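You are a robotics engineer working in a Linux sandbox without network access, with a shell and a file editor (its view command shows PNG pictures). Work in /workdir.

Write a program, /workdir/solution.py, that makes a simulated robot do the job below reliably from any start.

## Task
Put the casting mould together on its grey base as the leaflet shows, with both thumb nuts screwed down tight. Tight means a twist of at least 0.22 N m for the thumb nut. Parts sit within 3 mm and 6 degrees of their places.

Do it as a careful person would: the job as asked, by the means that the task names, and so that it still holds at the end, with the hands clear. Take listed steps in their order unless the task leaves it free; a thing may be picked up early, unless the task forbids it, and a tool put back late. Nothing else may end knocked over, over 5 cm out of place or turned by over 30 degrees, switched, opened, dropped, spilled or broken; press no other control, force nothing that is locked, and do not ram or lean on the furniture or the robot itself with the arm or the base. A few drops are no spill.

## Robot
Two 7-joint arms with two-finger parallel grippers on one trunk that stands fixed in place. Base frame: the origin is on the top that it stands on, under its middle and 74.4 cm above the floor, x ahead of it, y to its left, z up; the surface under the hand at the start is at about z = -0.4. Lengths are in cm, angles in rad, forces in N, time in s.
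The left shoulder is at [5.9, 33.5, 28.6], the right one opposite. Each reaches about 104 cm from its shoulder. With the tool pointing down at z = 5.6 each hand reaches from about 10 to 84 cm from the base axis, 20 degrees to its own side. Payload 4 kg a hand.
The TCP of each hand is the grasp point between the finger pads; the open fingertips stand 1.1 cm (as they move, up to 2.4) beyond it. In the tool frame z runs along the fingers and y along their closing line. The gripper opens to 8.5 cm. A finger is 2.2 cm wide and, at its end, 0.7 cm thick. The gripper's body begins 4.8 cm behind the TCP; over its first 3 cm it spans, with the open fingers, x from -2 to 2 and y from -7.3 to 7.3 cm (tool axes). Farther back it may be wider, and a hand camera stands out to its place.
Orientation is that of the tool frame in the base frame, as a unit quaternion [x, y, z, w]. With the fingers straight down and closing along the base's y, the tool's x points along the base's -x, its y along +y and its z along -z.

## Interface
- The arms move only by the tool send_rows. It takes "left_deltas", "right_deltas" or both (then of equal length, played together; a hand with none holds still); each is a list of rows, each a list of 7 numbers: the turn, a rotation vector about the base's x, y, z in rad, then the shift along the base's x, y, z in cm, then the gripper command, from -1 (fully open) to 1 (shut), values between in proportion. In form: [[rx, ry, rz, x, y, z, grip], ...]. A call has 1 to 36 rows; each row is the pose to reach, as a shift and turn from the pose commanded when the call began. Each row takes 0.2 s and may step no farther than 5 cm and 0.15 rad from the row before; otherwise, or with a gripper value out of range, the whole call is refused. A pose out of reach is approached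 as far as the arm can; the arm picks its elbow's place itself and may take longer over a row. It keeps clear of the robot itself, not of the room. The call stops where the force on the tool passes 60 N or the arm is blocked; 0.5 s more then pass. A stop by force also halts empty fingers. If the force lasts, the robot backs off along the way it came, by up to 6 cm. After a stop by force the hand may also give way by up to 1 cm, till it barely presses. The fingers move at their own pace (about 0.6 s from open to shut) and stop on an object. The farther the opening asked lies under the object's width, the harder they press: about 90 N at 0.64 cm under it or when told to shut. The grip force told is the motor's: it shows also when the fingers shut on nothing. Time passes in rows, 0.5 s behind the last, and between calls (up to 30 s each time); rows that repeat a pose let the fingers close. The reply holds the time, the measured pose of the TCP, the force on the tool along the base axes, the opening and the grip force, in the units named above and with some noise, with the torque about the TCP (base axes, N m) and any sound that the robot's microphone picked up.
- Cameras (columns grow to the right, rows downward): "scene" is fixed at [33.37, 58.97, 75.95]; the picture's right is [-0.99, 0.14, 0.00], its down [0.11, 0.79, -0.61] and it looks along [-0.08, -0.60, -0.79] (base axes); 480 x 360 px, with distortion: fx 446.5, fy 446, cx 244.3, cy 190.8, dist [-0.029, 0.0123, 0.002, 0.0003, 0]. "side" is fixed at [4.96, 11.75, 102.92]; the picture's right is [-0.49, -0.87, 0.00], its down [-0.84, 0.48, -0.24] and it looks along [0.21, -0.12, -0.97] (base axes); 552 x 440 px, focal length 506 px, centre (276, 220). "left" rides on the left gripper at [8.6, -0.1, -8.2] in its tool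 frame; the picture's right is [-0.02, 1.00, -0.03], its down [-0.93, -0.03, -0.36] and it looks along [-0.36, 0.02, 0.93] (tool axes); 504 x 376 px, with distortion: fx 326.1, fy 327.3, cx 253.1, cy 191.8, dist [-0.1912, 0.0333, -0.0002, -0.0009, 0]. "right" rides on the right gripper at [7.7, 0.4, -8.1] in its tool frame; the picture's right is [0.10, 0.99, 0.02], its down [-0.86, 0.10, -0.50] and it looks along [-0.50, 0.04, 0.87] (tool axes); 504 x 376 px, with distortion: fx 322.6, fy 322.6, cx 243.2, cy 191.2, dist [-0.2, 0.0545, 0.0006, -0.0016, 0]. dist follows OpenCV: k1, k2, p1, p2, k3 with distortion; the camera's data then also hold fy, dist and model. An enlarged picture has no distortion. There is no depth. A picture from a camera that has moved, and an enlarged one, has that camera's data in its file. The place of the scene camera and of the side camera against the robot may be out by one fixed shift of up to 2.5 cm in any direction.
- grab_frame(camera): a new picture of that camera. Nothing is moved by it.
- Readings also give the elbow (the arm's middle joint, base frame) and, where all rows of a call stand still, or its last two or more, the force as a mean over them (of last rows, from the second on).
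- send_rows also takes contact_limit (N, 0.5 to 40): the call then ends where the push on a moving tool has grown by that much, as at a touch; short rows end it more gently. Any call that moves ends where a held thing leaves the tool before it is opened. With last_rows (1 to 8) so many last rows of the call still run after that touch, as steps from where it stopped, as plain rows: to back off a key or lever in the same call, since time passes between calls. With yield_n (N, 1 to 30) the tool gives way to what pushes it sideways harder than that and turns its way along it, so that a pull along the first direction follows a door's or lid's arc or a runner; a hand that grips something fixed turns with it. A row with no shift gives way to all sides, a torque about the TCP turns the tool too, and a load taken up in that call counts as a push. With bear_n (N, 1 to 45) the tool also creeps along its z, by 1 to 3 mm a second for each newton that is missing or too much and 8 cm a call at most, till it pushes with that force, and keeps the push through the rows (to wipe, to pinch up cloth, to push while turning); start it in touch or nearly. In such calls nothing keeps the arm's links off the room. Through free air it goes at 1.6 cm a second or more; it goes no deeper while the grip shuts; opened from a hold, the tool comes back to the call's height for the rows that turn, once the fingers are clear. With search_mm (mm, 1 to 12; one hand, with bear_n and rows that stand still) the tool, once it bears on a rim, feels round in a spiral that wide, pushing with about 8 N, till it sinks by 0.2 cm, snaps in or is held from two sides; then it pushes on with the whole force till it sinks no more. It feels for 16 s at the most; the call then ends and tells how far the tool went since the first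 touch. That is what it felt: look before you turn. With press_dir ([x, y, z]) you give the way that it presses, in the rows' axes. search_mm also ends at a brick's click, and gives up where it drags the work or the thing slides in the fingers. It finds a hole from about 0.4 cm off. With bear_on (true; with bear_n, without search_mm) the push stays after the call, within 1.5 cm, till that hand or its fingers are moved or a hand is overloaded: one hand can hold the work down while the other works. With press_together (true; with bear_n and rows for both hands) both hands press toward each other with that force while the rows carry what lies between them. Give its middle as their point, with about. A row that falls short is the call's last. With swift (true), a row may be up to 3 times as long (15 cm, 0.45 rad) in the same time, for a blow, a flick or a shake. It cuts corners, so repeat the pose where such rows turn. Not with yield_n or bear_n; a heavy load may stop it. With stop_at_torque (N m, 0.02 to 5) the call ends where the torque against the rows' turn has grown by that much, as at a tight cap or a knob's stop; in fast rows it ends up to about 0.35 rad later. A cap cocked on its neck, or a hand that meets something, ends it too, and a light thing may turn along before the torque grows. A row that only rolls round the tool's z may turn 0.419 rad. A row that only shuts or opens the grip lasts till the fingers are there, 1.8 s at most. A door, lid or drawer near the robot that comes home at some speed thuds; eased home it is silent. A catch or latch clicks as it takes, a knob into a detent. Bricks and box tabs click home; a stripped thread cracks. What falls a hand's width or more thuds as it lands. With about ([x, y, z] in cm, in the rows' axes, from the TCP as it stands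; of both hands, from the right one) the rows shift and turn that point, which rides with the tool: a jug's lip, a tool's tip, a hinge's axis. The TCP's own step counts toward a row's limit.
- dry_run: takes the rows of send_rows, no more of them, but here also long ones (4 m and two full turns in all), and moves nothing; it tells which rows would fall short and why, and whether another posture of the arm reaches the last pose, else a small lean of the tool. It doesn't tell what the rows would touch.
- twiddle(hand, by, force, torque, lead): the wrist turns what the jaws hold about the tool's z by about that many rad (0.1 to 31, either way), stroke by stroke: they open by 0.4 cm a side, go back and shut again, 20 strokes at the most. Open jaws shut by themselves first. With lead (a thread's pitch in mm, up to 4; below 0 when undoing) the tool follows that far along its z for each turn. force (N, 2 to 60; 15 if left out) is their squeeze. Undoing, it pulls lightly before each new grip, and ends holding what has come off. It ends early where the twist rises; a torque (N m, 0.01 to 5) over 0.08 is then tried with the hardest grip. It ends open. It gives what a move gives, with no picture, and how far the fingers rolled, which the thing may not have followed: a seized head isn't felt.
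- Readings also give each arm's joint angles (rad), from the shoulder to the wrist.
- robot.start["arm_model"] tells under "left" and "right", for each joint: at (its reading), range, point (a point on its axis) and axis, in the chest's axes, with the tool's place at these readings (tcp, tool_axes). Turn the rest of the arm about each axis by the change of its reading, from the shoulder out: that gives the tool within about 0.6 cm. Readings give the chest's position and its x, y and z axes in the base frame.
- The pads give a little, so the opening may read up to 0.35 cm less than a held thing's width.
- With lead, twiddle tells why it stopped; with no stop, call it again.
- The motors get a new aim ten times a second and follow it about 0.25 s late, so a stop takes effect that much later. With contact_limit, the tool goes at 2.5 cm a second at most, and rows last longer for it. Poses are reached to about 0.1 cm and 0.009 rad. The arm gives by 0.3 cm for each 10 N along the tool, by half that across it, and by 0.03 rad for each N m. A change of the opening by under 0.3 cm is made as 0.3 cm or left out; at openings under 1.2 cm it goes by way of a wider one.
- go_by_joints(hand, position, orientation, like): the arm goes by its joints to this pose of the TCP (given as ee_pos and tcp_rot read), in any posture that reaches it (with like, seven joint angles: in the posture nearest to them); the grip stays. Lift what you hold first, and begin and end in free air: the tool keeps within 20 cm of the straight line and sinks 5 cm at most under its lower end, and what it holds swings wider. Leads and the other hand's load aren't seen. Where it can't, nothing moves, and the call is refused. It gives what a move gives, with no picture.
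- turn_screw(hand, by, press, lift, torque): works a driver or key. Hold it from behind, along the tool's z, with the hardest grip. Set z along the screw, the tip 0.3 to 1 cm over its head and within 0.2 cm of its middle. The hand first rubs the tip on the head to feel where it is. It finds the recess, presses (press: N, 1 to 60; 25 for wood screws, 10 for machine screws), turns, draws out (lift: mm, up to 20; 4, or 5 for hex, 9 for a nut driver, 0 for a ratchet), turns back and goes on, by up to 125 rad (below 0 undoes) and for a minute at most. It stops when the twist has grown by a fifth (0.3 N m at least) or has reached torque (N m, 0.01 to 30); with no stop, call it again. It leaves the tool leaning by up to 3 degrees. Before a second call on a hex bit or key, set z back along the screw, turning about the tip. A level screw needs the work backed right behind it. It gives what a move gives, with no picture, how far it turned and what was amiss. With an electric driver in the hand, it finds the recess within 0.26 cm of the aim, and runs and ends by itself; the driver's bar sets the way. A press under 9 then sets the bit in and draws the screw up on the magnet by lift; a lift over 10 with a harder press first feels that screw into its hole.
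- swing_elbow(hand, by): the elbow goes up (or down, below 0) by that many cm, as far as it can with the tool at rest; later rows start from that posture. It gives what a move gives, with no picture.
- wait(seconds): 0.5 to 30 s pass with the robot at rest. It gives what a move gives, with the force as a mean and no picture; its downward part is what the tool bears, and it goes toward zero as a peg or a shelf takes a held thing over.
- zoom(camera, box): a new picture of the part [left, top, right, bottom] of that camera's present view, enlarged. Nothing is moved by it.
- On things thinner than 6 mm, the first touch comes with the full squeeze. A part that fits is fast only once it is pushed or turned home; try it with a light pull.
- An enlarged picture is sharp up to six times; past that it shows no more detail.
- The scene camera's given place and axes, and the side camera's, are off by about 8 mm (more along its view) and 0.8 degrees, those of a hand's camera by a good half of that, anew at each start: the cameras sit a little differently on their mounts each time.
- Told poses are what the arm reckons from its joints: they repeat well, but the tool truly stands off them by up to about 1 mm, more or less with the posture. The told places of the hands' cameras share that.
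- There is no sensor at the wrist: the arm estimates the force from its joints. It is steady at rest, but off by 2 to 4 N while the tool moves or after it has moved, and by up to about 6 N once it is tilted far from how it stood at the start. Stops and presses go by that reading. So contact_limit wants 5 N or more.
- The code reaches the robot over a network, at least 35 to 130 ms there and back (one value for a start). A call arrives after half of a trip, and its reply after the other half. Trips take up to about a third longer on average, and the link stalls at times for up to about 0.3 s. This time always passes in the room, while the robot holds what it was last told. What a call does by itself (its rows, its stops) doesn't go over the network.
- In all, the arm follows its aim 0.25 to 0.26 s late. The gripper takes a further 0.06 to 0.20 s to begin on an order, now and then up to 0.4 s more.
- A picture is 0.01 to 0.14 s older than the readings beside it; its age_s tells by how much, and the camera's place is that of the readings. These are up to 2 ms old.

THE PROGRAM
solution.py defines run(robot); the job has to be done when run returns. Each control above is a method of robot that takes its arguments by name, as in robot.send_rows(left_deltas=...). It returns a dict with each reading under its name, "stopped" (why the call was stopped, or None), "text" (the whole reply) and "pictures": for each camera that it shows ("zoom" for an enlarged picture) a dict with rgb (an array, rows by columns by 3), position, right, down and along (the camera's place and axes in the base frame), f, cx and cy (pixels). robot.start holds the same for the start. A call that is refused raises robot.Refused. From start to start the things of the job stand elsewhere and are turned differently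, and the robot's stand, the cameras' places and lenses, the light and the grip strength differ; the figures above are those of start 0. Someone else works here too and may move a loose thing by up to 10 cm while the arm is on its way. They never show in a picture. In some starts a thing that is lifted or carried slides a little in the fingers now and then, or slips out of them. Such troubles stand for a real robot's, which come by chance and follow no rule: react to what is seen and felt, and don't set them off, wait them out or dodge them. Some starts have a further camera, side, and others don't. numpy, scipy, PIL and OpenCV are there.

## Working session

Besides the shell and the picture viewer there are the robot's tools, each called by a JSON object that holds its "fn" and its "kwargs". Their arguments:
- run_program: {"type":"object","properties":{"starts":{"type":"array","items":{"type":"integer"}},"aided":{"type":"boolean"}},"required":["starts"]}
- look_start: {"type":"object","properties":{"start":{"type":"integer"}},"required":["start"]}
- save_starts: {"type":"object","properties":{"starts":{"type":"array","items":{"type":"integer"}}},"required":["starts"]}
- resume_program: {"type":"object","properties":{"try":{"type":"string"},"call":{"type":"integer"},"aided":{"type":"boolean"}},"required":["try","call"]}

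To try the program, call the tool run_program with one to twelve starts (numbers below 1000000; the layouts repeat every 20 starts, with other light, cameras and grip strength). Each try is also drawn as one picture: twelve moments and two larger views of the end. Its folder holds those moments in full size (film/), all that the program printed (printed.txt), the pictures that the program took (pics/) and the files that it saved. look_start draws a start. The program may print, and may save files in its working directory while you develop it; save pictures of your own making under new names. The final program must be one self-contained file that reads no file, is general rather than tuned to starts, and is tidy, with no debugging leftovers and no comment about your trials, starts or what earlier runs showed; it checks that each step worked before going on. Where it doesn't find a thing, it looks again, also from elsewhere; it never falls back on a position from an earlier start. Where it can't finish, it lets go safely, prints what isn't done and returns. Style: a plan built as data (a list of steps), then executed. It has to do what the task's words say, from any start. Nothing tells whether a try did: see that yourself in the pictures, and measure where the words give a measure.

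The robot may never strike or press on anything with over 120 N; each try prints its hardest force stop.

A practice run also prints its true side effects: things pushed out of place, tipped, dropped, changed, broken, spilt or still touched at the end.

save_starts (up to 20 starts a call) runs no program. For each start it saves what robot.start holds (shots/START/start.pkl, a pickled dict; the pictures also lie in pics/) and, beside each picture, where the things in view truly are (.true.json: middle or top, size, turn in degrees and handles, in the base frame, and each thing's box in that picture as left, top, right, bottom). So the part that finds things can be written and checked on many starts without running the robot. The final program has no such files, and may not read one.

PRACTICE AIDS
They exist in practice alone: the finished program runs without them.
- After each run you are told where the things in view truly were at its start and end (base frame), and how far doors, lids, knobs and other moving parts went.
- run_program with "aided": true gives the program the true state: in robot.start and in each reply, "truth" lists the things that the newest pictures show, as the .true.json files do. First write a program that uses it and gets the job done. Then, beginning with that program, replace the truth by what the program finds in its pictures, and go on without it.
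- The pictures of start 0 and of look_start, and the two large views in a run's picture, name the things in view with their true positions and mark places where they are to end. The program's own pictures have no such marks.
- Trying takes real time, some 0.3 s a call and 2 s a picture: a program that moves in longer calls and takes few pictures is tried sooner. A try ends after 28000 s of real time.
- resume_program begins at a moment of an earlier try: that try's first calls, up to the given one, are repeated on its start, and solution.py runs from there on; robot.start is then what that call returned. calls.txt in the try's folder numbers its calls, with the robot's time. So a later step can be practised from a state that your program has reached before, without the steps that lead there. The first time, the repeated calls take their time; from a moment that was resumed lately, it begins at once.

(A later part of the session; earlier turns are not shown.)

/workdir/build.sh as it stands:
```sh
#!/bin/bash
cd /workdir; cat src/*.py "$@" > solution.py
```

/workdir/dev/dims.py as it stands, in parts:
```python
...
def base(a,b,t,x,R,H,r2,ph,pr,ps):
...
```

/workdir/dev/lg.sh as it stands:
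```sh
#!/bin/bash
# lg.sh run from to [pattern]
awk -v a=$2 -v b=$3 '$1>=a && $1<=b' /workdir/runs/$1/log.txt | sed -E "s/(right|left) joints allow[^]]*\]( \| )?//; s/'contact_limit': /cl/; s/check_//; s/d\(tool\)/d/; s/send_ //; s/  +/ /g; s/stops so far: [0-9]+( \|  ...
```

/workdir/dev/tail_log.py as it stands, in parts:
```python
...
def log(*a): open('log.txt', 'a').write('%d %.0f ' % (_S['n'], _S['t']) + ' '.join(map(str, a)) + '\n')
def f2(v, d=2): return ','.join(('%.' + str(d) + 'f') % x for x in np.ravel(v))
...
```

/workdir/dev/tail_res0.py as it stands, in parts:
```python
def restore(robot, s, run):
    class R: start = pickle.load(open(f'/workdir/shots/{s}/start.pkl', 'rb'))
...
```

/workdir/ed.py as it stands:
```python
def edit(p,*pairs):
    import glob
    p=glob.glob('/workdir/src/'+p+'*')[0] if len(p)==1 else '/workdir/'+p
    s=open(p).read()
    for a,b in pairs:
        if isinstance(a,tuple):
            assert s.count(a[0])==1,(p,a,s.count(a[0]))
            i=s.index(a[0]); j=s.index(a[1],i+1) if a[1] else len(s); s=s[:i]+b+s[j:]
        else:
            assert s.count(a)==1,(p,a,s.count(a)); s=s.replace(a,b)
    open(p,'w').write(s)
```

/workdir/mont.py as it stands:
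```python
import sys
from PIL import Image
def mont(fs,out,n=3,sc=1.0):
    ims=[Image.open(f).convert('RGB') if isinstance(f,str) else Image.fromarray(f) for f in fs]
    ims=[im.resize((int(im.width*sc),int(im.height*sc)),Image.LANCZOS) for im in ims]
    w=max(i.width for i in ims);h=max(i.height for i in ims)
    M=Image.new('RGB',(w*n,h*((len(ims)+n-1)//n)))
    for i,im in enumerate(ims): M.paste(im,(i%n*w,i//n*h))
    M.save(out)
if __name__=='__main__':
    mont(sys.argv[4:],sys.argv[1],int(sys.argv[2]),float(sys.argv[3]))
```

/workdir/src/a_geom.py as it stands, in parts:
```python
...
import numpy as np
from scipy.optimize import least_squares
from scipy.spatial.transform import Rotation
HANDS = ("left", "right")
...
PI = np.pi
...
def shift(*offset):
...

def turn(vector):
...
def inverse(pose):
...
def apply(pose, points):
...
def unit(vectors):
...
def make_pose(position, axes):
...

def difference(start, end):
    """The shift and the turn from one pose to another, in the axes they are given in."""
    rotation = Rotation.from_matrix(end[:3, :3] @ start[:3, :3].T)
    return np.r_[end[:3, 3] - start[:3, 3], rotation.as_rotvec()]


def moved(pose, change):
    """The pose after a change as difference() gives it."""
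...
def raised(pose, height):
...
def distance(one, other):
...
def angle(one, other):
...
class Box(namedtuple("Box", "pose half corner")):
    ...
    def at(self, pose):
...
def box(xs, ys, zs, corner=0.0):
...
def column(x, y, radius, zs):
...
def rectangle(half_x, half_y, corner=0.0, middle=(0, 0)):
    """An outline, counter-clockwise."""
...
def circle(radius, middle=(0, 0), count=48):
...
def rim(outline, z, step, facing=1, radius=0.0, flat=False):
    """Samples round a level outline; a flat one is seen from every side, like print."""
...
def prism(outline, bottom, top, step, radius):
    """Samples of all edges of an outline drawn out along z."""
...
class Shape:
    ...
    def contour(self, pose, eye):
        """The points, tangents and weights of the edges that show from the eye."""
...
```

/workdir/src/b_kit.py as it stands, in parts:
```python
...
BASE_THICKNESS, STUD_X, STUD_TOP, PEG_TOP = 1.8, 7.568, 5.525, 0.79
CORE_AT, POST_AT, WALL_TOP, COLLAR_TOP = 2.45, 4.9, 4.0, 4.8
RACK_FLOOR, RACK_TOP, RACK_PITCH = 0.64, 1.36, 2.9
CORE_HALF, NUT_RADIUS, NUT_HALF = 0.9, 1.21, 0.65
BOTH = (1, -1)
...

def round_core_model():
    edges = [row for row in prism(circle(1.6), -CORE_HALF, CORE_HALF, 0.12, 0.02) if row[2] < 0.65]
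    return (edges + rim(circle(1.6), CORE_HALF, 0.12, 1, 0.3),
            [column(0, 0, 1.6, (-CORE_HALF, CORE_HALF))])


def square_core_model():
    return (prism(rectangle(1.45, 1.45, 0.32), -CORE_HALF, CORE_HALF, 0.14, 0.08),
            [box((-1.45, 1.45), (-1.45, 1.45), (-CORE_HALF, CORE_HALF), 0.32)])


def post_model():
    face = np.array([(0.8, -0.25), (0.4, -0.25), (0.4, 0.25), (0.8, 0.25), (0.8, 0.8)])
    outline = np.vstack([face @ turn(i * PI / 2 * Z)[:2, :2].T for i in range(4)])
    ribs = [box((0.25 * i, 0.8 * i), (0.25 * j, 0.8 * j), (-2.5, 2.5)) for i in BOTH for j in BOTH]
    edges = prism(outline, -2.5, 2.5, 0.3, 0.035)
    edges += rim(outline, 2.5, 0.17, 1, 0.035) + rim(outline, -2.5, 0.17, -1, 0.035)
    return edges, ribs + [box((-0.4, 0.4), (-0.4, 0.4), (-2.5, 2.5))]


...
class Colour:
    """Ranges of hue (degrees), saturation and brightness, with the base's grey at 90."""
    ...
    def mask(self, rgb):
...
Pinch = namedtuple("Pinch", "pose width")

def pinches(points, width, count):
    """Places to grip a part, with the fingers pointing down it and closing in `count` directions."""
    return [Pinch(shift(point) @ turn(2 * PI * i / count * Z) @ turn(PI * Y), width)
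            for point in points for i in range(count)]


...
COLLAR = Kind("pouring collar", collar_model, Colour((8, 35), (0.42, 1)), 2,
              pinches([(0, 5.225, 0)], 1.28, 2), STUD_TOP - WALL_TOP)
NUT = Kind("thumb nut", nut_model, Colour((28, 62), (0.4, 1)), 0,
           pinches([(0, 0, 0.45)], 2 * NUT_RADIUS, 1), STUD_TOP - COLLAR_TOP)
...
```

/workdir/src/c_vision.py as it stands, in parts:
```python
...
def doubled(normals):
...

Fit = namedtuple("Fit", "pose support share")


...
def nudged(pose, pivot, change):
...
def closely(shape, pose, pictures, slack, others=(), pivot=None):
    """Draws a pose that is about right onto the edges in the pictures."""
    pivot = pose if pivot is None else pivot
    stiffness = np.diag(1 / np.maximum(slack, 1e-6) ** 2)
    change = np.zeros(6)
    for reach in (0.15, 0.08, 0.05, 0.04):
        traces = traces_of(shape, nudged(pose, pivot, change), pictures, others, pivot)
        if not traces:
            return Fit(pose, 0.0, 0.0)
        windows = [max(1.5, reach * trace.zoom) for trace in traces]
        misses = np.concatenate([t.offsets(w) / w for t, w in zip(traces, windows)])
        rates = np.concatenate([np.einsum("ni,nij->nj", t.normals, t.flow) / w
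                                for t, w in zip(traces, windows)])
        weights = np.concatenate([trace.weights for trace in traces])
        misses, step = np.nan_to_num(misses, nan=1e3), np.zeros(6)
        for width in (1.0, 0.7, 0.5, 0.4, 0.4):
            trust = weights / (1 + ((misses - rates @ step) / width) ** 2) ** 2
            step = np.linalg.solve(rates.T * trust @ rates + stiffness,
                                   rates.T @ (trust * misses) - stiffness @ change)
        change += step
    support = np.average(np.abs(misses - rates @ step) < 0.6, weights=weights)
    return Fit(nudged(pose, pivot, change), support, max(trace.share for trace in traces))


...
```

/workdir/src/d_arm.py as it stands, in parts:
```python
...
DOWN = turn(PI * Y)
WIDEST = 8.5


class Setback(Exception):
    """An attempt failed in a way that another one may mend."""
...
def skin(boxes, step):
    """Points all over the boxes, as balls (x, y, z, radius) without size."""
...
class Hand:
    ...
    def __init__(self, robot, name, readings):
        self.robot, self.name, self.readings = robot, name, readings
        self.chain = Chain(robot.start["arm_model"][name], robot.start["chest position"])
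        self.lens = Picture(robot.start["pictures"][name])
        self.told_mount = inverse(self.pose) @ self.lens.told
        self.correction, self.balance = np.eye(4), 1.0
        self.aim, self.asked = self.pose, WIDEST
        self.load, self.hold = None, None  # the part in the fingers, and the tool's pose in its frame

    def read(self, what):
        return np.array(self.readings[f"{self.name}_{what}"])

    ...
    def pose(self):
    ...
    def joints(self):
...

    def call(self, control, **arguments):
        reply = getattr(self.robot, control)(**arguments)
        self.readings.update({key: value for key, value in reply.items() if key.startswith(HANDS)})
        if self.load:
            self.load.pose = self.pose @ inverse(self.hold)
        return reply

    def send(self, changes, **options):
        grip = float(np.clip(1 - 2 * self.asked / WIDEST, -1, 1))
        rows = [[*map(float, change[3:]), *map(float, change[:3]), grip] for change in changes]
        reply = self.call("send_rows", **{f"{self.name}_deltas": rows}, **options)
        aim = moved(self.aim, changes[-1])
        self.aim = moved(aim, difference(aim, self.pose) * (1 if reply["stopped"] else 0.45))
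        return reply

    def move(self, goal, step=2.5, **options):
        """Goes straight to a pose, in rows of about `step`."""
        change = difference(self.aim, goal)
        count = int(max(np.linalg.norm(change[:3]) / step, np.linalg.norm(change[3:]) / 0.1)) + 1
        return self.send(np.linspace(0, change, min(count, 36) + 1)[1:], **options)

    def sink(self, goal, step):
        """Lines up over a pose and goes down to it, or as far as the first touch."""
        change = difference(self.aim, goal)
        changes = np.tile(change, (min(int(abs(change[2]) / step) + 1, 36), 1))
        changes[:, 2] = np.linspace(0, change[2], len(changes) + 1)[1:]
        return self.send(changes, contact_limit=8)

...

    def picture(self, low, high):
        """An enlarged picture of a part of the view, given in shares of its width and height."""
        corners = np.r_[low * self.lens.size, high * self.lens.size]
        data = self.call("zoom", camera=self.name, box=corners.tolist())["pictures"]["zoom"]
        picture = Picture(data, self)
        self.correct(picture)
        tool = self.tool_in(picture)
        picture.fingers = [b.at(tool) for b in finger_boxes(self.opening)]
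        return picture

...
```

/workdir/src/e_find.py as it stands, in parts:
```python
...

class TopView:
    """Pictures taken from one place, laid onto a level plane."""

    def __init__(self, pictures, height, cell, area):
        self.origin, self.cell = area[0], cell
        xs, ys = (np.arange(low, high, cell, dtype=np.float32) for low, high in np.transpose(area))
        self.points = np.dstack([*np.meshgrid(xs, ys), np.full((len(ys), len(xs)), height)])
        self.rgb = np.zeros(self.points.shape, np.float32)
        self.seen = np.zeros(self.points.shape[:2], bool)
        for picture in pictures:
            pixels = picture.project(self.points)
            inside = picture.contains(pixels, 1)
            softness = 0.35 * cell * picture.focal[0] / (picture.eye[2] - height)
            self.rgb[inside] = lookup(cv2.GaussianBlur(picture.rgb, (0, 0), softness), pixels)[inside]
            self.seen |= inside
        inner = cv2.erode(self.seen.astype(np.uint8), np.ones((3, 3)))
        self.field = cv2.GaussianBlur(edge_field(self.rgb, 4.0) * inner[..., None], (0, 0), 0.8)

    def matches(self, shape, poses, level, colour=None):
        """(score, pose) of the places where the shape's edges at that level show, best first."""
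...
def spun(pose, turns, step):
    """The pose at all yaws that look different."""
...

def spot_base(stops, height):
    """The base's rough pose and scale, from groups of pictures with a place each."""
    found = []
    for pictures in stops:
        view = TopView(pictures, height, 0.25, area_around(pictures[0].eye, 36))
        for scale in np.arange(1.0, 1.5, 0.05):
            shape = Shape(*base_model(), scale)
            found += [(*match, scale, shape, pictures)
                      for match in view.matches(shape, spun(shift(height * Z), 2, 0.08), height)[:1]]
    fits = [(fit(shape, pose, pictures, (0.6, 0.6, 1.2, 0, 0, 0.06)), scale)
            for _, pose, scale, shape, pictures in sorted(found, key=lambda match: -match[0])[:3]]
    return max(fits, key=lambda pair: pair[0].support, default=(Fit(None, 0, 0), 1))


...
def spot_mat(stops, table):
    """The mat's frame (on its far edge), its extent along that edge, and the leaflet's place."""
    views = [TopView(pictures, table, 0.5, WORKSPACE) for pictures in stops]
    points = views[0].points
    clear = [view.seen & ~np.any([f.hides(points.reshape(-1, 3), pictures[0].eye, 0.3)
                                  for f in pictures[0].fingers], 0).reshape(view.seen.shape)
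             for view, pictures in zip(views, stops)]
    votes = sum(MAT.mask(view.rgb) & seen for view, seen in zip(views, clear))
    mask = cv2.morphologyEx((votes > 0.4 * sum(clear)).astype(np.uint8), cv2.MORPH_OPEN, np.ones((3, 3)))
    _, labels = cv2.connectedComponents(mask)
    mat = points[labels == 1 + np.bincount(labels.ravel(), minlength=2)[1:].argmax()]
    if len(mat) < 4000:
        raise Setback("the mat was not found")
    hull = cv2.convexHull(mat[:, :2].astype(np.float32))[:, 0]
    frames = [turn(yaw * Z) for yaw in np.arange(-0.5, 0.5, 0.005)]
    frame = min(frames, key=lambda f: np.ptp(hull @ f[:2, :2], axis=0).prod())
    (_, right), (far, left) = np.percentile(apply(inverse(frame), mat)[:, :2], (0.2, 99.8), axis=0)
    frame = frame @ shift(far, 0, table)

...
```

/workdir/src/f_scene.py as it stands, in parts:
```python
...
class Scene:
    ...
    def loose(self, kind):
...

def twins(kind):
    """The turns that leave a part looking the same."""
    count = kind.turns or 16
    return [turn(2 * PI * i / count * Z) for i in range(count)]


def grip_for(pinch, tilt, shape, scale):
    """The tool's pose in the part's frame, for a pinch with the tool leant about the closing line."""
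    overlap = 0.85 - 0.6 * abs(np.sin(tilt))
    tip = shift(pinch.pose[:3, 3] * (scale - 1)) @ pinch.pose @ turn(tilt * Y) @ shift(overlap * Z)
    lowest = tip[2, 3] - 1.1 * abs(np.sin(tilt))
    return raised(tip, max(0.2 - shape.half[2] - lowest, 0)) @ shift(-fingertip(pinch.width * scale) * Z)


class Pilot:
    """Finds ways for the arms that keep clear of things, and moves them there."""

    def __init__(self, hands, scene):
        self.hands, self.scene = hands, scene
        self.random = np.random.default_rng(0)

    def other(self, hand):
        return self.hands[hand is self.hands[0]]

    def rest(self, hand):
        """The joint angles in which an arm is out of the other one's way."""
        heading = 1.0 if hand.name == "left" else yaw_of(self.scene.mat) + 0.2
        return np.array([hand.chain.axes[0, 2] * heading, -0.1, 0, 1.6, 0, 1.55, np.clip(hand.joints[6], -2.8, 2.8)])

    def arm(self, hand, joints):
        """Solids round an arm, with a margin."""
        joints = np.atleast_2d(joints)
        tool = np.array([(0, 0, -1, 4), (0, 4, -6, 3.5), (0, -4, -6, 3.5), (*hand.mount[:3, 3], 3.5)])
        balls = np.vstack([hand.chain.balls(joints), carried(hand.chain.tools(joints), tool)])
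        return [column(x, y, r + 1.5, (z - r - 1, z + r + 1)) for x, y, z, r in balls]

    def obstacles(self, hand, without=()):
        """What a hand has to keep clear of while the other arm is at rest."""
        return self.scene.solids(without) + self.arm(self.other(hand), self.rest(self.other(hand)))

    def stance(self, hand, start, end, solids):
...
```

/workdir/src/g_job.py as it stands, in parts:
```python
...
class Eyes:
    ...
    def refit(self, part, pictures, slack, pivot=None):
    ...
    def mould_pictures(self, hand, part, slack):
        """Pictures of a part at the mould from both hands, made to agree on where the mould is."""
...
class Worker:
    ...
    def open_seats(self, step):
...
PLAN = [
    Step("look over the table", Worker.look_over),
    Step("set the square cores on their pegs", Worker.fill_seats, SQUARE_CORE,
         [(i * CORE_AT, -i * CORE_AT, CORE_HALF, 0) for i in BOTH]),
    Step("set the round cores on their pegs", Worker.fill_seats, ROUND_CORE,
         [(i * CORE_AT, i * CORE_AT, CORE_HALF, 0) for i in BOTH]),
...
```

```bash
cd /workdir && dev/lg.sh 015_start0 0 100 "nut|twid|SINK|SETB" 600
```

```text
0 0 GRASP thumb nut right cost 1.22 (0.01 1.08) tilt -0 from 39.1,-21.7,0.4 to 30.0,-0.7,8.0 cpu 0.9
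2 745 fit loose nut 0.83/1.00 d -7,18,1 -0,0,0
5 748 fit loose nut 0.77/1.00 d -4,4,2 0,-0,0
6 751 SINK 1,0,-0 F -0,0,-1
14 766 fit held nut 0.88/0.75 d 4,-1,-5 1,11,0
17 768 fit held nut 0.86/0.75 d -0,0,3 -1,-2,0
19 771 SINK -14,-10,91 stop F -2,-2,-2
21 771 fit insert nut 0.89/0.78 d -0,1,2 -12,-1,0
22 832 R twidd {'by': 20, 'force': 15, 'torque': 0.3, 'lead': 1.0} -> 29.87,-0.80,10.58 F 0,-1,-2 w 4.08 g 0 T -0.14,0.00,0.09 fingers rolled: 13.963 | strokes: 5
24 832 fit insert nut 0.88/1.00 d -4,-1,-8 14,20,0
25 893 R twidd {'by': 20, 'force': 15, 'torque': 0.3, 'lead': 1.0} -> 29.97,-0.78,10.43 F 1,-0,-3 w 4.08 g 0 T -0.07,0.07,-0.03 fingers rolled: 12.566 | strokes: 5
27 893 fit insert nut 0.86/1.00 d -13,0,-16 3,21,-0
28 953 R twidd {'by': 20, 'force': 15, 'torque': 0.3, 'lead': 1.0} -> 29.81,-0.90,10.32 F 1,-0,-2 w 4.08 g 0 T -0.06,0.12,0.04 fingers rolled: 12.566 | strokes: 5
30 953 fit insert nut 0.94/1.00 d -3,4,-15 -7,23,-0
31 984 R twidd {'by': 20, 'force': 15, 'torque': 0.3, 'lead': 1.0} -> 29.86,-0.90,10.28 F 0,0,-3 w 4.05 g 0 T -0.13,0.15,0.09 fingers rolled: 3.019 | strokes: 3 | stopped: the twist at the wrist rose to the torque asked for
35 986 fit seated nut 0.89/1.00 d 9,4,-23 13,24,-0
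37 990 GRASP thumb nut right cost 1.94 (0.72 1.08) tilt -0 from 9.5,19.1,0.4 to 28.1,16.3,8.2 cpu 0.2
40 996 fit loose nut 0.78/1.00 d -10,12,1 -0,0,-0
43 999 fit loose nut 0.74/1.00 d -5,2,1 -0,-0,-0
44 1002 SINK 4,1,-2 F -0,0,-1
51 1010 fit held nut 0.91/0.74 d -6,-1,-14 9,37,0
54 1012 fit held nut 0.87/0.75 d -3,0,4 -1,2,-0
56 1015 SINK -1,1,139 stop F 1,-2,-1
58 1015 fit insert nut 0.85/0.75 d -1,3,-1 9,-5,-0
59 1076 R twidd {'by': 20, 'force': 15, 'torque': 0.3, 'lead': 1.0} -> 28.07,16.67,11.73 F 0,-0,-2 w 4.08 g 0 T -0.04,0.01,-0.10 fingers rolled: 14.137 | strokes: 6
61 1076 fit insert nut 0.75/1.00 d 3,-5,-59 10,-74,-0
62 1135 R twidd {'by': 20, 'force': 15, 'torque': 0.3, 'lead': 1.0} -> 27.95,16.76,12.32 F 1,-0,-2 w 0.00 g 70 T 0.02,0.07,-0.03 fingers rolled: 9.425 | strokes: 4 | stopped: the grip shut on nothing
64 1135 fit insert nut 0.54/0.23 d 2,32,3 28,-22,-0
65 1138 R twidd {'by': 20, 'force': 15, 'torque': 0.3, 'lead': 1.0} -> 27.97,16.77,12.33 F 1,-0,-1 w 0.00 g 71 T 0.04,0.09,-0.05 fingers rolled: 0.0 | strokes: 0 | stopped: the jaws are shut, and hold nothing
67 1138 fit insert nut 0.47/0.26 d -6,32,15 -22,-28,-0
68 1141 R twidd {'by': 20, 'force': 15, 'torque': 0.3, 'lead': 1.0} -> 27.96,16.77,12.34 F 1,-0,-1 w 0.00 g 70 T 0.04,0.06,-0.03 fingers rolled: 0.0 | strokes: 0 | stopped: the jaws are shut, and hold nothing
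72 1143 fit seated nut 0.28/1.00 d 19,14,13 7,6,0
72 1143 SETBACK the thumb nut does not sit in its place
```

```bash
cd /workdir && dev/lg.sh 015_start0 18 20 " R " 300;  dev/lg.sh 015_start0 55 56 " R " 300; cd runs/015_start0; python3 ../../mont.py ../../v/a.png 3 1 $(ls o0021* | tail -1) $(ls o0024* | tail -1) $(ls o0027* | tail -1) $(ls o0035* | tail -1) $(ls o0058* | tail -1) $(ls o0064* | tail -1)
```

```text
18 769 R 2x -0.01,0.01,-0.55 -> 30.05,-0.69,11.51 F 1,0,-3 w 2.73 g 89 
19 771 R 11x -0.01,-0.02,-1.72 {cl8} -> 29.88,-0.84,10.71 F -2,-2,-2 w 2.76 g 89 T -0.03,0.25,0.06 stopped in row 6 (right hand): the force on the tool changed by as much as was asked; the commanded pose now lies on the row's line, as far along as the tool got
55 1013 R 3x 0.02,-0.03,-0.61 -> 28.30,16.43,11.52 F -0,1,-2 w 2.67 g 90 
56 1015 R 11x 0.04,-0.02,-1.75 {cl8} -> 28.38,16.40,11.15 F 1,-2,-1 w 2.67 g 90 T 0.11,0.21,-0.02 stopped in row 7 (right hand): the force on the tool changed by as much as was asked; the commanded pose now lies on the row's line, as far along as the tool got
```

View /workdir/v/a.png

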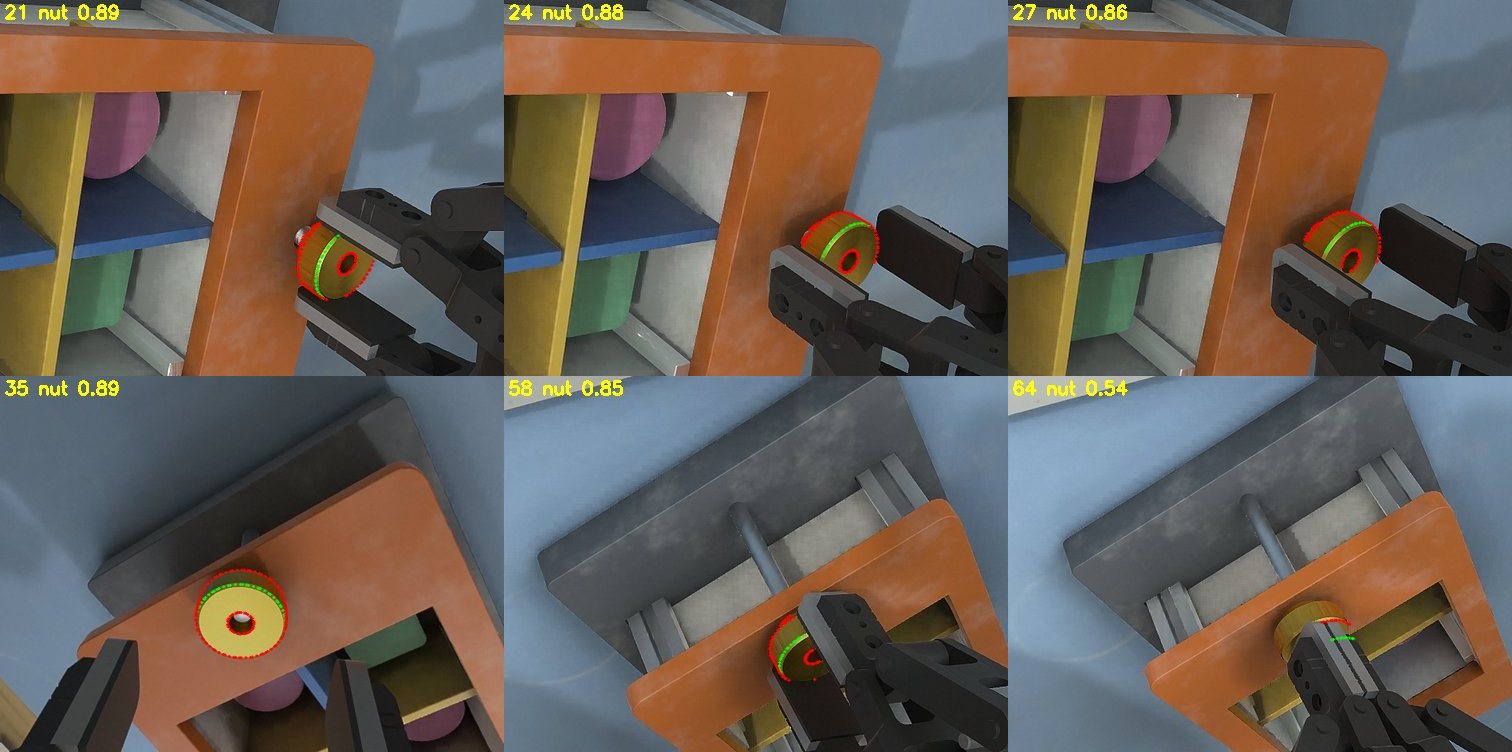

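```bash
cd /workdir && grep -n twiddle runs/015_start0/calls.txt | head -3; cat > dev/tail_x.py <<'EOF'

def _run(robot):
    w=restore(robot,0,'012_start0'); L,R=w.hands; sc=w.scene
    seat=min(w.open_seats(PLAN[-1]),key=lambda s:distance(sc.base.pose@s,R.pose)); nut=sc.loose(NUT)[1]; nut.pose=raised(sc.base.pose@seat,.2)
    collar=[p for p in sc.parts if p.kind is COLLAR][0]; tot=0
    for i in range(9):
        P=w.eyes.mould_pictures(R,nut,.3); f=w.eyes.refit(nut,P,(.2,.2,.3,.01,.01,0)); c=w.eyes.refit(collar,P,(.1,.1,.1,.02,.04,.01))
        rel=inverse(c.pose)@f.pose
        log('GAP tot %.2f'%tot,f2(difference(sc.base.pose@seat,f.pose)[:3],3),'over collar %.3f'%(rel[2,3]-(.4+NUT_HALF)*sc.scale),'tilt',f2(difference(sc.base.pose,c.pose)[3:]@sc.base.pose[:3,:3],4),'%.2f %.2f'%(f.support,c.support))
        r=R.call('twiddle',hand='right',by=1.6,force=15,torque=.06,lead=1.15); tot+=r.get('fingers rolled',1.6)
    log('GAP',{k:v for k,v in r.items() if not k.startswith(('left','right','text','chest'))})
EOF
./build.sh dev/tail_log.py dev/tail_res0.py dev/tail_x.py
```

```text
492:492 832.4 s twiddle
495:495 892.9 s twiddle
498:498 952.9 s twiddle
```

{"fn": "resume_program", "kwargs": {"try": "015_start0", "call": 495}}

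```text
start 0: the program ran to its end; ended at 1081 s after 27 calls; force stops 0; side effects: the hand isn't clear of mo nut0; picture: runs/016_start0/film.png
truly, at the start (base frame, cm): mould base middle [29.0, 7.9, 3.9], turned -84.0 degrees; round core middle [43.8, -4.0, 0.7], turned 135.0 degrees; corner post middle [24.9, -46.3, 2.5], turned 35.0 degrees; square core middle [31.2, -39.7, 0.7], turned -107.0 degrees; corner post middle [44.0, -13.3, 2.5], turned 122.0 degrees; square core middle [35.8, -6.3, 0.7], turned 2.0 degrees; corner post middle [19.6, -43.9, 2.5], turned 98.0 degrees; round core middle [45.4, 10.4, 0.7], turned 158.0 degrees; corner post middle [14.2, -0.3, 2.5], turned 147.0 degrees; mould wall middle [23.6, 32.0, 2.7], turned 75.0 degrees; mould wall middle [26.8, 31.1, 2.7], turned 75.0 degrees; mould wall middle [30.0, 30.3, 2.7], turned 75.0 degrees; mould wall middle [33.2, 29.4, 2.7], turned 75.0 degrees; blue divider middle [39.7, 27.6, 2.7], turned 75.0 degrees; yellow divider middle [36.4, 28.5, 2.7], turned 75.0 degrees; pouring collar middle [22.2, -21.3, 0.1], turned -76.0 degrees
truly, at the end (base frame, cm): mould base middle [29.0, 7.8, 3.9], turned -84.0 degrees; round core middle [32.1, 5.2, 2.7], turned 140.0 degrees; corner post middle [35.2, 2.7, 3.4], turned 6.0 degrees; square core middle [31.5, 10.9, 2.7], turned -85.0 degrees; corner post middle [34.1, 14.0, 3.4], turned -174.0 degrees; square core middle [26.4, 4.7, 2.7], turned 5.0 degrees; corner post middle [22.8, 12.8, 3.4], turned -84.0 degrees; round core middle [25.9, 10.3, 2.7], turned 165.0 degrees; corner post middle [23.9, 1.6, 3.4], turned -175.0 degrees; mould wall middle [34.7, 8.4, 4.0], turned 96.0 degrees; mould wall middle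 [23.4, 7.2, 4.0], turned 95.0 degrees; mould wall middle [29.6, 2.1, 4.0], turned 6.0 degrees; mould wall middle [28.5, 13.5, 4.0], turned 6.0 degrees; blue divider middle [29.1, 7.8, 4.0], turned 96.0 degrees; yellow divider middle [29.1, 7.7, 4.0], turned 6.0 degrees; pouring collar middle [29.0, 7.7, 7.0], turned -84.0 degrees
```

```bash
cd /workdir && dev/lg.sh 016_start0 0 100 "GAP|twid|SETB" 300 | sed "s/{'by.*} ->//"
```

```text
2 0 GAP tot 0.00 0.012,0.039,0.167 over collar 0.161 tilt -0.0018,-0.0082,0.0012 0.78 0.84
3 915 R twidd  29.85,-0.84,10.48 F 1,-1,-0 w 4.08 g 0 T -0.02,0.26,0.21 fingers rolled: 1.606 | strokes: 2
5 915 GAP tot 1.61 0.004,0.068,0.117 over collar 0.126 tilt -0.0019,-0.0030,-0.0009 0.76 0.80
6 940 R twidd  29.85,-0.87,10.49 F -0,-1,-2 w 4.08 g 0 T 0.08,0.03,0.02 fingers rolled: 1.606 | strokes: 3
8 940 GAP tot 3.21 0.000,0.037,0.080 over collar 0.066 tilt -0.0025,0.0052,0.0040 0.81 0.89
9 956 R twidd  29.85,-0.88,10.46 F -2,0,-1 w 4.08 g 0 T -0.22,-0.27,0.05 fingers rolled: 1.606 | strokes: 2
11 956 GAP tot 4.82 0.005,0.068,0.060 over collar 0.068 tilt -0.0027,-0.0024,-0.0009 0.72 0.77
12 979 R twidd  29.88,-0.92,10.43 F -1,-2,-2 w 4.08 g 0 T 0.03,0.14,0.10 fingers rolled: 1.606 | strokes: 3
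14 979 GAP tot 6.42 0.009,0.035,0.028 over collar 0.025 tilt -0.0015,-0.0064,0.0022 0.75 0.84
15 996 R twidd  29.88,-0.90,10.43 F -0,1,-2 w 4.08 g 0 T -0.22,0.09,0.01 fingers rolled: 1.606 | strokes: 2
17 996 GAP tot 8.03 0.018,0.048,0.012 over collar 0.007 tilt -0.0020,-0.0064,0.0017 0.78 0.90
18 1020 R twidd  29.93,-0.87,10.43 F 0,1,-2 w 4.08 g 0 T -0.28,0.04,0.03 fingers rolled: 1.606 | strokes: 3
20 1020 GAP tot 9.64 0.002,0.066,-0.049 over collar -0.041 tilt -0.0053,-0.0010,-0.0026 0.73 0.89
21 1037 R twidd  29.93,-0.88,10.45 F -0,-0,-2 w 4.08 g 0 T -0.07,0.13,0.00 fingers rolled: 1.606 | strokes: 2
23 1037 GAP tot 11.24 -0.024,0.072,-0.024 over collar -0.050 tilt 0.0039,-0.0124,0.0064 0.76 0.88
24 1060 R twidd  29.90,-0.91,10.42 F -0,0,-1 w 4.08 g 0 T -0.05,0.11,0.05 fingers rolled: 0.768 | strokes: 3 | stopped: the twist at the wrist rose to the torque asked for
26 1060 GAP tot 12.01 -0.070,0.061,-0.055 over collar -0.051 tilt 0.0067,-0.0222,0.0090 0.77 0.87
27 1081 R twidd  29.88,-0.91,10.43 F 0,-1,-1 w 4.08 g 0 T -0.06,-0.02,0.06 fingers rolled: 0.227 | strokes: 2 | stopped: the twist at the wrist rose to the torque asked for
27 1081 GAP {'stopped': 'the twist at the wrist rose to the torque asked for', 't': 1080.8, 'fingers rolled': 0.227, 'strokes': 2, 'pictures': {}}
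```

```bash
cd /workdir && cp -r src /tmp/src_v1 && cat > /tmp/e.py <<'EOF'
from ed import edit
edit('a', ("from scipy.optimize", "from scipy.fft import irfft2, rfft2\nfrom scipy.optimize"),
 ("def difference(start, end):", '''def pointing(position, target):
    """A pose whose z points at the target."""
    along = unit(np.subtract(target, position, dtype=float))
    right = unit(np.cross(along, (1, 0.13, 0.07)))
    return make_pose(position, [right, np.cross(along, right), along])


def difference(start, end):'''))
edit('b', ("CORE_HALF, NUT_RADIUS, NUT_HALF = 0.9, 1.21, 0.65", "CORE_HALF, NUT_RADIUS, NUT_HALF, NUT_TRAVEL, PITCH = 0.9, 1.21, 0.64, 0.55, 0.1"),
 ("RACK_FLOOR, RACK_TOP, RACK_PITCH = 0.64, 1.36, 2.9", "RACK_FLOOR, RACK_TOP = 0.64, 1.36"),
 (("def round_core_model():", "def post_model"), '''def round_core_model():
    edges = [row for row in prism(circle(1.6), -CORE_HALF, CORE_HALF, 0.12, 0.02) if row[2] < 0.65]
    edges += rim(circle(1.6), CORE_HALF, 0.12, 1, 0.3) + rim(circle(0.45), -CORE_HALF, 0.07, flat=True)
    return edges, [column(0, 0, 1.6, (-CORE_HALF, CORE_HALF))]


def square_core_model():
    edges = prism(rectangle(1.45, 1.45, 0.32), -CORE_HALF, CORE_HALF, 0.14, 0.08)
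    edges += rim(rectangle(0.45, 0.45), -CORE_HALF, 0.07, flat=True)
    return edges, [box((-1.45, 1.45), (-1.45, 1.45), (-CORE_HALF, CORE_HALF), 0.32)]


'''),
 (("def pinches(points, width, count):", None), '''def pinches(points, width, count=1, attitude=np.eye(4)):
    """Places to grip a part, with the fingers pointing down it and closing in `count` directions."""
    return [Pinch(attitude @ shift(point) @ turn(2 * PI * i / count * Z) @ turn(PI * Y), width)
            for point in points for i in range(count)]


@dataclass(frozen=True, eq=False)
class Kind:
    """A sort of part."""
    name: str
    model: object
    colour: Colour
    turns: int          # in how many turns about its z it looks the same; 0 for all
    pinches: list
    entry: float        # how far it slides into its seat
    plate: bool = False
    reversible: bool = False


FLIP = turn(PI * X)
# A plate that has fallen may also be taken across its edges, by its foot or by an end.
FALLEN_PLATE = (pinches([(2.9, 0, 0), (-2.9, 0, 0), (1.5, 0, 0), (-1.5, 0, 0)], 4.0, 2, turn(PI / 2 * X))
                + pinches([(2, 0, 1.2)], 0.4, 2, FLIP) + pinches([(0, 0, 3.7)], 0.4, 2, turn(PI / 2 * Y)))
MAT = Colour((165, 260), (0.08, 1))
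ROUND_CORE = Kind("round core", round_core_model, Colour((315, 358), (0.22, 0.6)), 0,
                  pinches([(0, 0, 0.25)], 3.2), PEG_TOP)
SQUARE_CORE = Kind("square core", square_core_model, Colour((85, 165), (0.12, 0.6)), 4,
                   pinches([(0, 0, 0.25)], 2.9), PEG_TOP)
POST = Kind("corner post", post_model, Colour(saturation=(0, 0.35), brightness=70), 4,
            pinches([(0, 0, 1.5)], 1.6), 1.0, reversible=True)
WALL = Kind("mould wall", wall_model, Colour(saturation=(0, 0.17), brightness=135), 2,
            pinches([(0, 0, 1.2), (2, 0, 1.2), (-2, 0, 1.2)], 0.4), WALL_TOP, plate=True)
BLUE_DIVIDER = Kind("blue divider", blue_divider_model, Colour((200, 240), (0.34, 1)), 2,
                    pinches([(0, 0, 1.2), (2, 0, 1.2), (-2, 0, 1.2)], 0.4), WALL_TOP, plate=True)
YELLOW_DIVIDER = Kind("yellow divider", yellow_divider_model, Colour((34, 62), (0.38, 1), 120), 2,
                      pinches([(2, 0, 1.2)], 0.4, 2), WALL_TOP, plate=True)
COLLAR = Kind("pouring collar", collar_model, Colour((8, 35), (0.42, 1)), 2,
              pinches([(0, 5.225, 0)], 1.28, 2), STUD_TOP - WALL_TOP, reversible=True)
NUT = Kind("thumb nut", nut_model, Colour((28, 62), (0.4, 1)), 0,
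           pinches([(0, 0, 0.45)], 2 * NUT_RADIUS), STUD_TOP - COLLAR_TOP - NUT_TRAVEL)
KINDS = (COLLAR, WALL, BLUE_DIVIDER, YELLOW_DIVIDER, ROUND_CORE, SQUARE_CORE, NUT, POST)
'''))
edit('c', ('Fit = namedtuple("Fit", "pose support share")\n', '''# support: the share of the edges in view that are found; share: how much of the shape is in view
Fit = namedtuple("Fit", "pose support share evidence", defaults=(0.0, 0.0, 0.0))
'''), ("return Fit(pose, 0.0, 0.0)", "return Fit(pose)"),
 ("    return Fit(nudged(pose, pivot, change), support, max(trace.share for trace in traces))", "    return Fit(nudged(pose, pivot, change), support, max(trace.share for trace in traces),\n               weights.sum() * (support - 0.5))"))
edit('d', ("        self.load, self.hold = None, None  # the part in the fingers, and the tool's pose in its frame\n",
  "        self.load, self.hold = None, None  # the part in the fingers, and the tool's pose in its frame\n        self.width = 0.0                   # the part's width between the fingers\n        self.visit = None                  # the access by which the hand has gone in among things\n"),
 (("    def call(self, control", "    def send("), '''    def call(self, control, **arguments):
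        try:
            reply = getattr(self.robot, control)(**arguments)
        except self.robot.Refused as refusal:
            raise Setback(f"the {self.name} arm refused {control}: {refusal}") from None
        self.readings.update({key: value for key, value in reply.items() if key.startswith(HANDS)})
        if control != "zoom":
            self.aim = self.pose
        if part := self.load:
            part.pose = self.pose @ inverse(self.hold)
            if not self.feels(self.width) or "left the tool" in (reply["stopped"] or ""):
                part.astray, self.load, self.asked = True, None, self.width + GAPE
                raise Setback(f"a {part.kind.name} slipped out of the fingers")
        return reply

    def feels(self, width):
        """Whether the fingers have stopped on something this wide."""
        return -min(0.4, width / 2) < self.opening - width < 0.3

'''),
 ("""        reply = self.call("send_rows", **{f"{self.name}_deltas": rows}, **options)
        aim = moved(self.aim, changes[-1])
""", """        aim = moved(self.aim, changes[-1])
        reply = self.call("send_rows", **{f"{self.name}_deltas": rows}, **options)
"""),
 (("    def sink(self, goal, step):", "    def picture(self"), '''    def sink(self, goal, step, way=Z):
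        """Lines up with a pose and goes to it against `way`, or as far as the first touch."""
        change = difference(self.aim, goal)
        depth = change[:3] @ way
        left = np.linspace(depth, 0, min(int(abs(depth) / step) + 1, 36) + 1)[1:]
        self.send(change - np.outer(left, np.r_[way, 0, 0, 0]), contact_limit=8)

    def grip(self, opening):
        self.asked = opening
        self.send(np.zeros((1, 6)))

    def leave(self):
        """Comes out from among things the way it went in."""
        if visit := self.visit:
            self.grip(self.asked)
            depth = difference(self.pose, visit.gate)[:3] @ visit.way
            if depth > 0.2:
                self.move(shift(depth * visit.way) @ self.pose, 0.9)
            self.move(visit.hover.pose, 2)
            self.visit = None

    def swing(self, goal, joints):
        """Goes to a pose by the joints."""
        reply = self.call("go_by_joints", hand=self.name, position=goal[:3, 3].tolist(),
                          orientation=Rotation.from_matrix(goal[:3, :3]).as_quat().tolist(), like=joints.tolist())
        if reply["stopped"] or distance(self.pose, goal) > 2:
            raise Setback(f"the {self.name} arm stopped on its way: {reply['stopped']}")

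    def twist(self, by, torque, pitch):
        """Screws a nut on; tells whether that ended because the twist rose to the torque."""
        reply = self.call("twiddle", hand=self.name, by=float(by), torque=torque, lead=float(10 * pitch))
        self.asked = self.width + GAPE
        return "rose to the torque" in (reply["stopped"] or "")

    def facing(self, eye, target):
        """The tool poses at which the camera looks from a place at a target."""
        return [pointing(eye, target) @ turn(roll * Z) @ inverse(self.mount) for roll in np.arange(12) * PI / 6]

'''), ("WIDEST = 8.5\n", "WIDEST = 8.5\nGAPE = 1.2  # how much wider than a part the fingers open to pass it\n"),
 ("            self.grip(self.asked)\n", "            if self.asked > self.opening + 0.4:\n                self.grip(self.asked)\n"))
edit('e', (("class TopView:", "        self.rgb = np.zeros(self.points.shape"), '''class FlatView:
    """Pictures taken from one place, laid onto an area of a plane."""

    def __init__(self, pictures, plane, cell, area):
        self.cell = cell
        xs, ys = (np.arange(low, high, cell) for low, high in np.transpose(area))
        self.points = apply(plane, np.dstack([*np.meshgrid(xs, ys), np.zeros((len(ys), len(xs)))]))
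'''), ("(picture.eye[2] - height)", "apply(inverse(plane), picture.eye)[2]"),
 ("TopView(pictures, height, 0.25", "FlatView(pictures, shift(height * Z), 0.25"), ("TopView(pictures, table,", "FlatView(pictures, shift(table * Z),"), ("Fit(None, 0, 0)", "Fit(None)"),
 ("def spot_base(stops, height):", '''def twins(kind):
    """The turns that leave a part looking the same."""
    spins = [turn(2 * PI * i / (kind.turns or 16) * Z) for i in range(kind.turns or 16)]
    return spins + [FLIP @ spin for spin in spins if kind.reversible]


def alike(kind, one, other, shift_by, turn_by):
    """Whether two poses of a part differ by less than so much."""
    if distance(one, other) > shift_by:
        return False
    if not kind.turns:
        return one[:3, 2] @ other[:3, 2] > np.cos(turn_by)
    return any(angle(one @ twin, other) < turn_by for twin in twins(kind))


def standing_matches(kind, shape, pictures, height, area):
    """(score, pose) of the places where a part may stand upright with its middle at that height."""
    level, radius = height + shape.half[2], np.linalg.norm(shape.half[:2])
    cell = np.clip(radius / 30, 0.12, 0.3)
    view = FlatView(pictures, shift(level * Z), cell, area)
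    return view.matches(shape, spun(shift(height * Z), kind.turns, 2 * cell / radius), level, kind.colour)


def tumbled_matches(kind, shape, picture, place, known, size=128):
    """Rough poses, in any attitude, at which a part may lie near a place, best first.

    `known` are points on the edges of other things; these edges are left out.
    """
    cell, eye = np.clip(shape.reach / 16, 0.17, 0.5), picture.eye
    planes = [pointing(place + lift * unit(eye - place), eye) @ shift(-(X + Y) * cell * size / 2)
              for lift in (0, 2.5, 5, 7.5)]
    layers = []
    for plane in planes:
        view = FlatView([picture], plane, cell, [(0, 0), (cell * (size - 0.5),) * 2])
        local, apex = apply(inverse(plane), known), apply(inverse(plane), eye)
        x, y, _ = (apex + (local - apex) * apex[2] / (apex[2] - local[:, 2:])).T / cell
        free = np.histogram2d(y, x, [np.arange(size + 1) - 0.5] * 2)[0] == 0
        free = cv2.GaussianBlur(free.astype(np.float32), (0, 0), 0.7) ** 2
        layers.append([*(view.field.transpose(2, 0, 1) * free), 0.3 * kind.colour.mask(view.rgb)])
    spectra, found = rfft2(np.float32(layers)), []
    rolls, surface = spun(np.eye(4), 1, 2 * cell / shape.reach), skin(shape.boxes, 2 * cell)[:, :3]
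    for lean in np.arange(0, 1.6 if kind.turns else 3.2, PI / 14):
        for spin in spun(np.eye(4), kind.turns, 0.24 / max(np.sin(lean), 0.01)):
            attitude = turn(lean * X) @ spin
            points, tangents, weights = shape.contour(attitude, 1e4 * Z)
            stencils = np.zeros((len(rolls), size, size, 3), np.float32)
            for roll, stencil in zip(rolls, stencils):
                x, y, _ = np.round(apply(roll, points) / cell).astype(int).T
                wanted = -doubled(apply(roll, tangents)) * weights[:, None]
                np.add.at(stencil[..., :2], (y, x), wanted / np.linalg.norm(wanted, axis=1).sum())
                x, y, _ = np.round(apply(roll @ attitude, surface) / cell).astype(int).T
                np.add.at(stencil[..., 2], (y, x), 1 / len(x))
            products = np.einsum("rijc,pcij->rpij", rfft2(stencils, axes=(1, 2)).conj(), spectra)
            for roll, scores in zip(rolls, irfft2(products)):
                index, y, x = np.unravel_index(scores.argmax(), scores.shape)
                middle = planes[index] @ shift(x * cell, y * cell, 0)
                slant = np.cross(Z, unit(apply(inverse(middle), eye)))
                found.append((scores.max(), middle @ turn(slant) @ roll @ attitude))
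    return [pose for _, pose in sorted(found, key=lambda match: -match[0])]


def spot_base(stops, height):'''))
EOF
PYTHONPATH=. python3 /tmp/e.py
```

```text
(no output)
```

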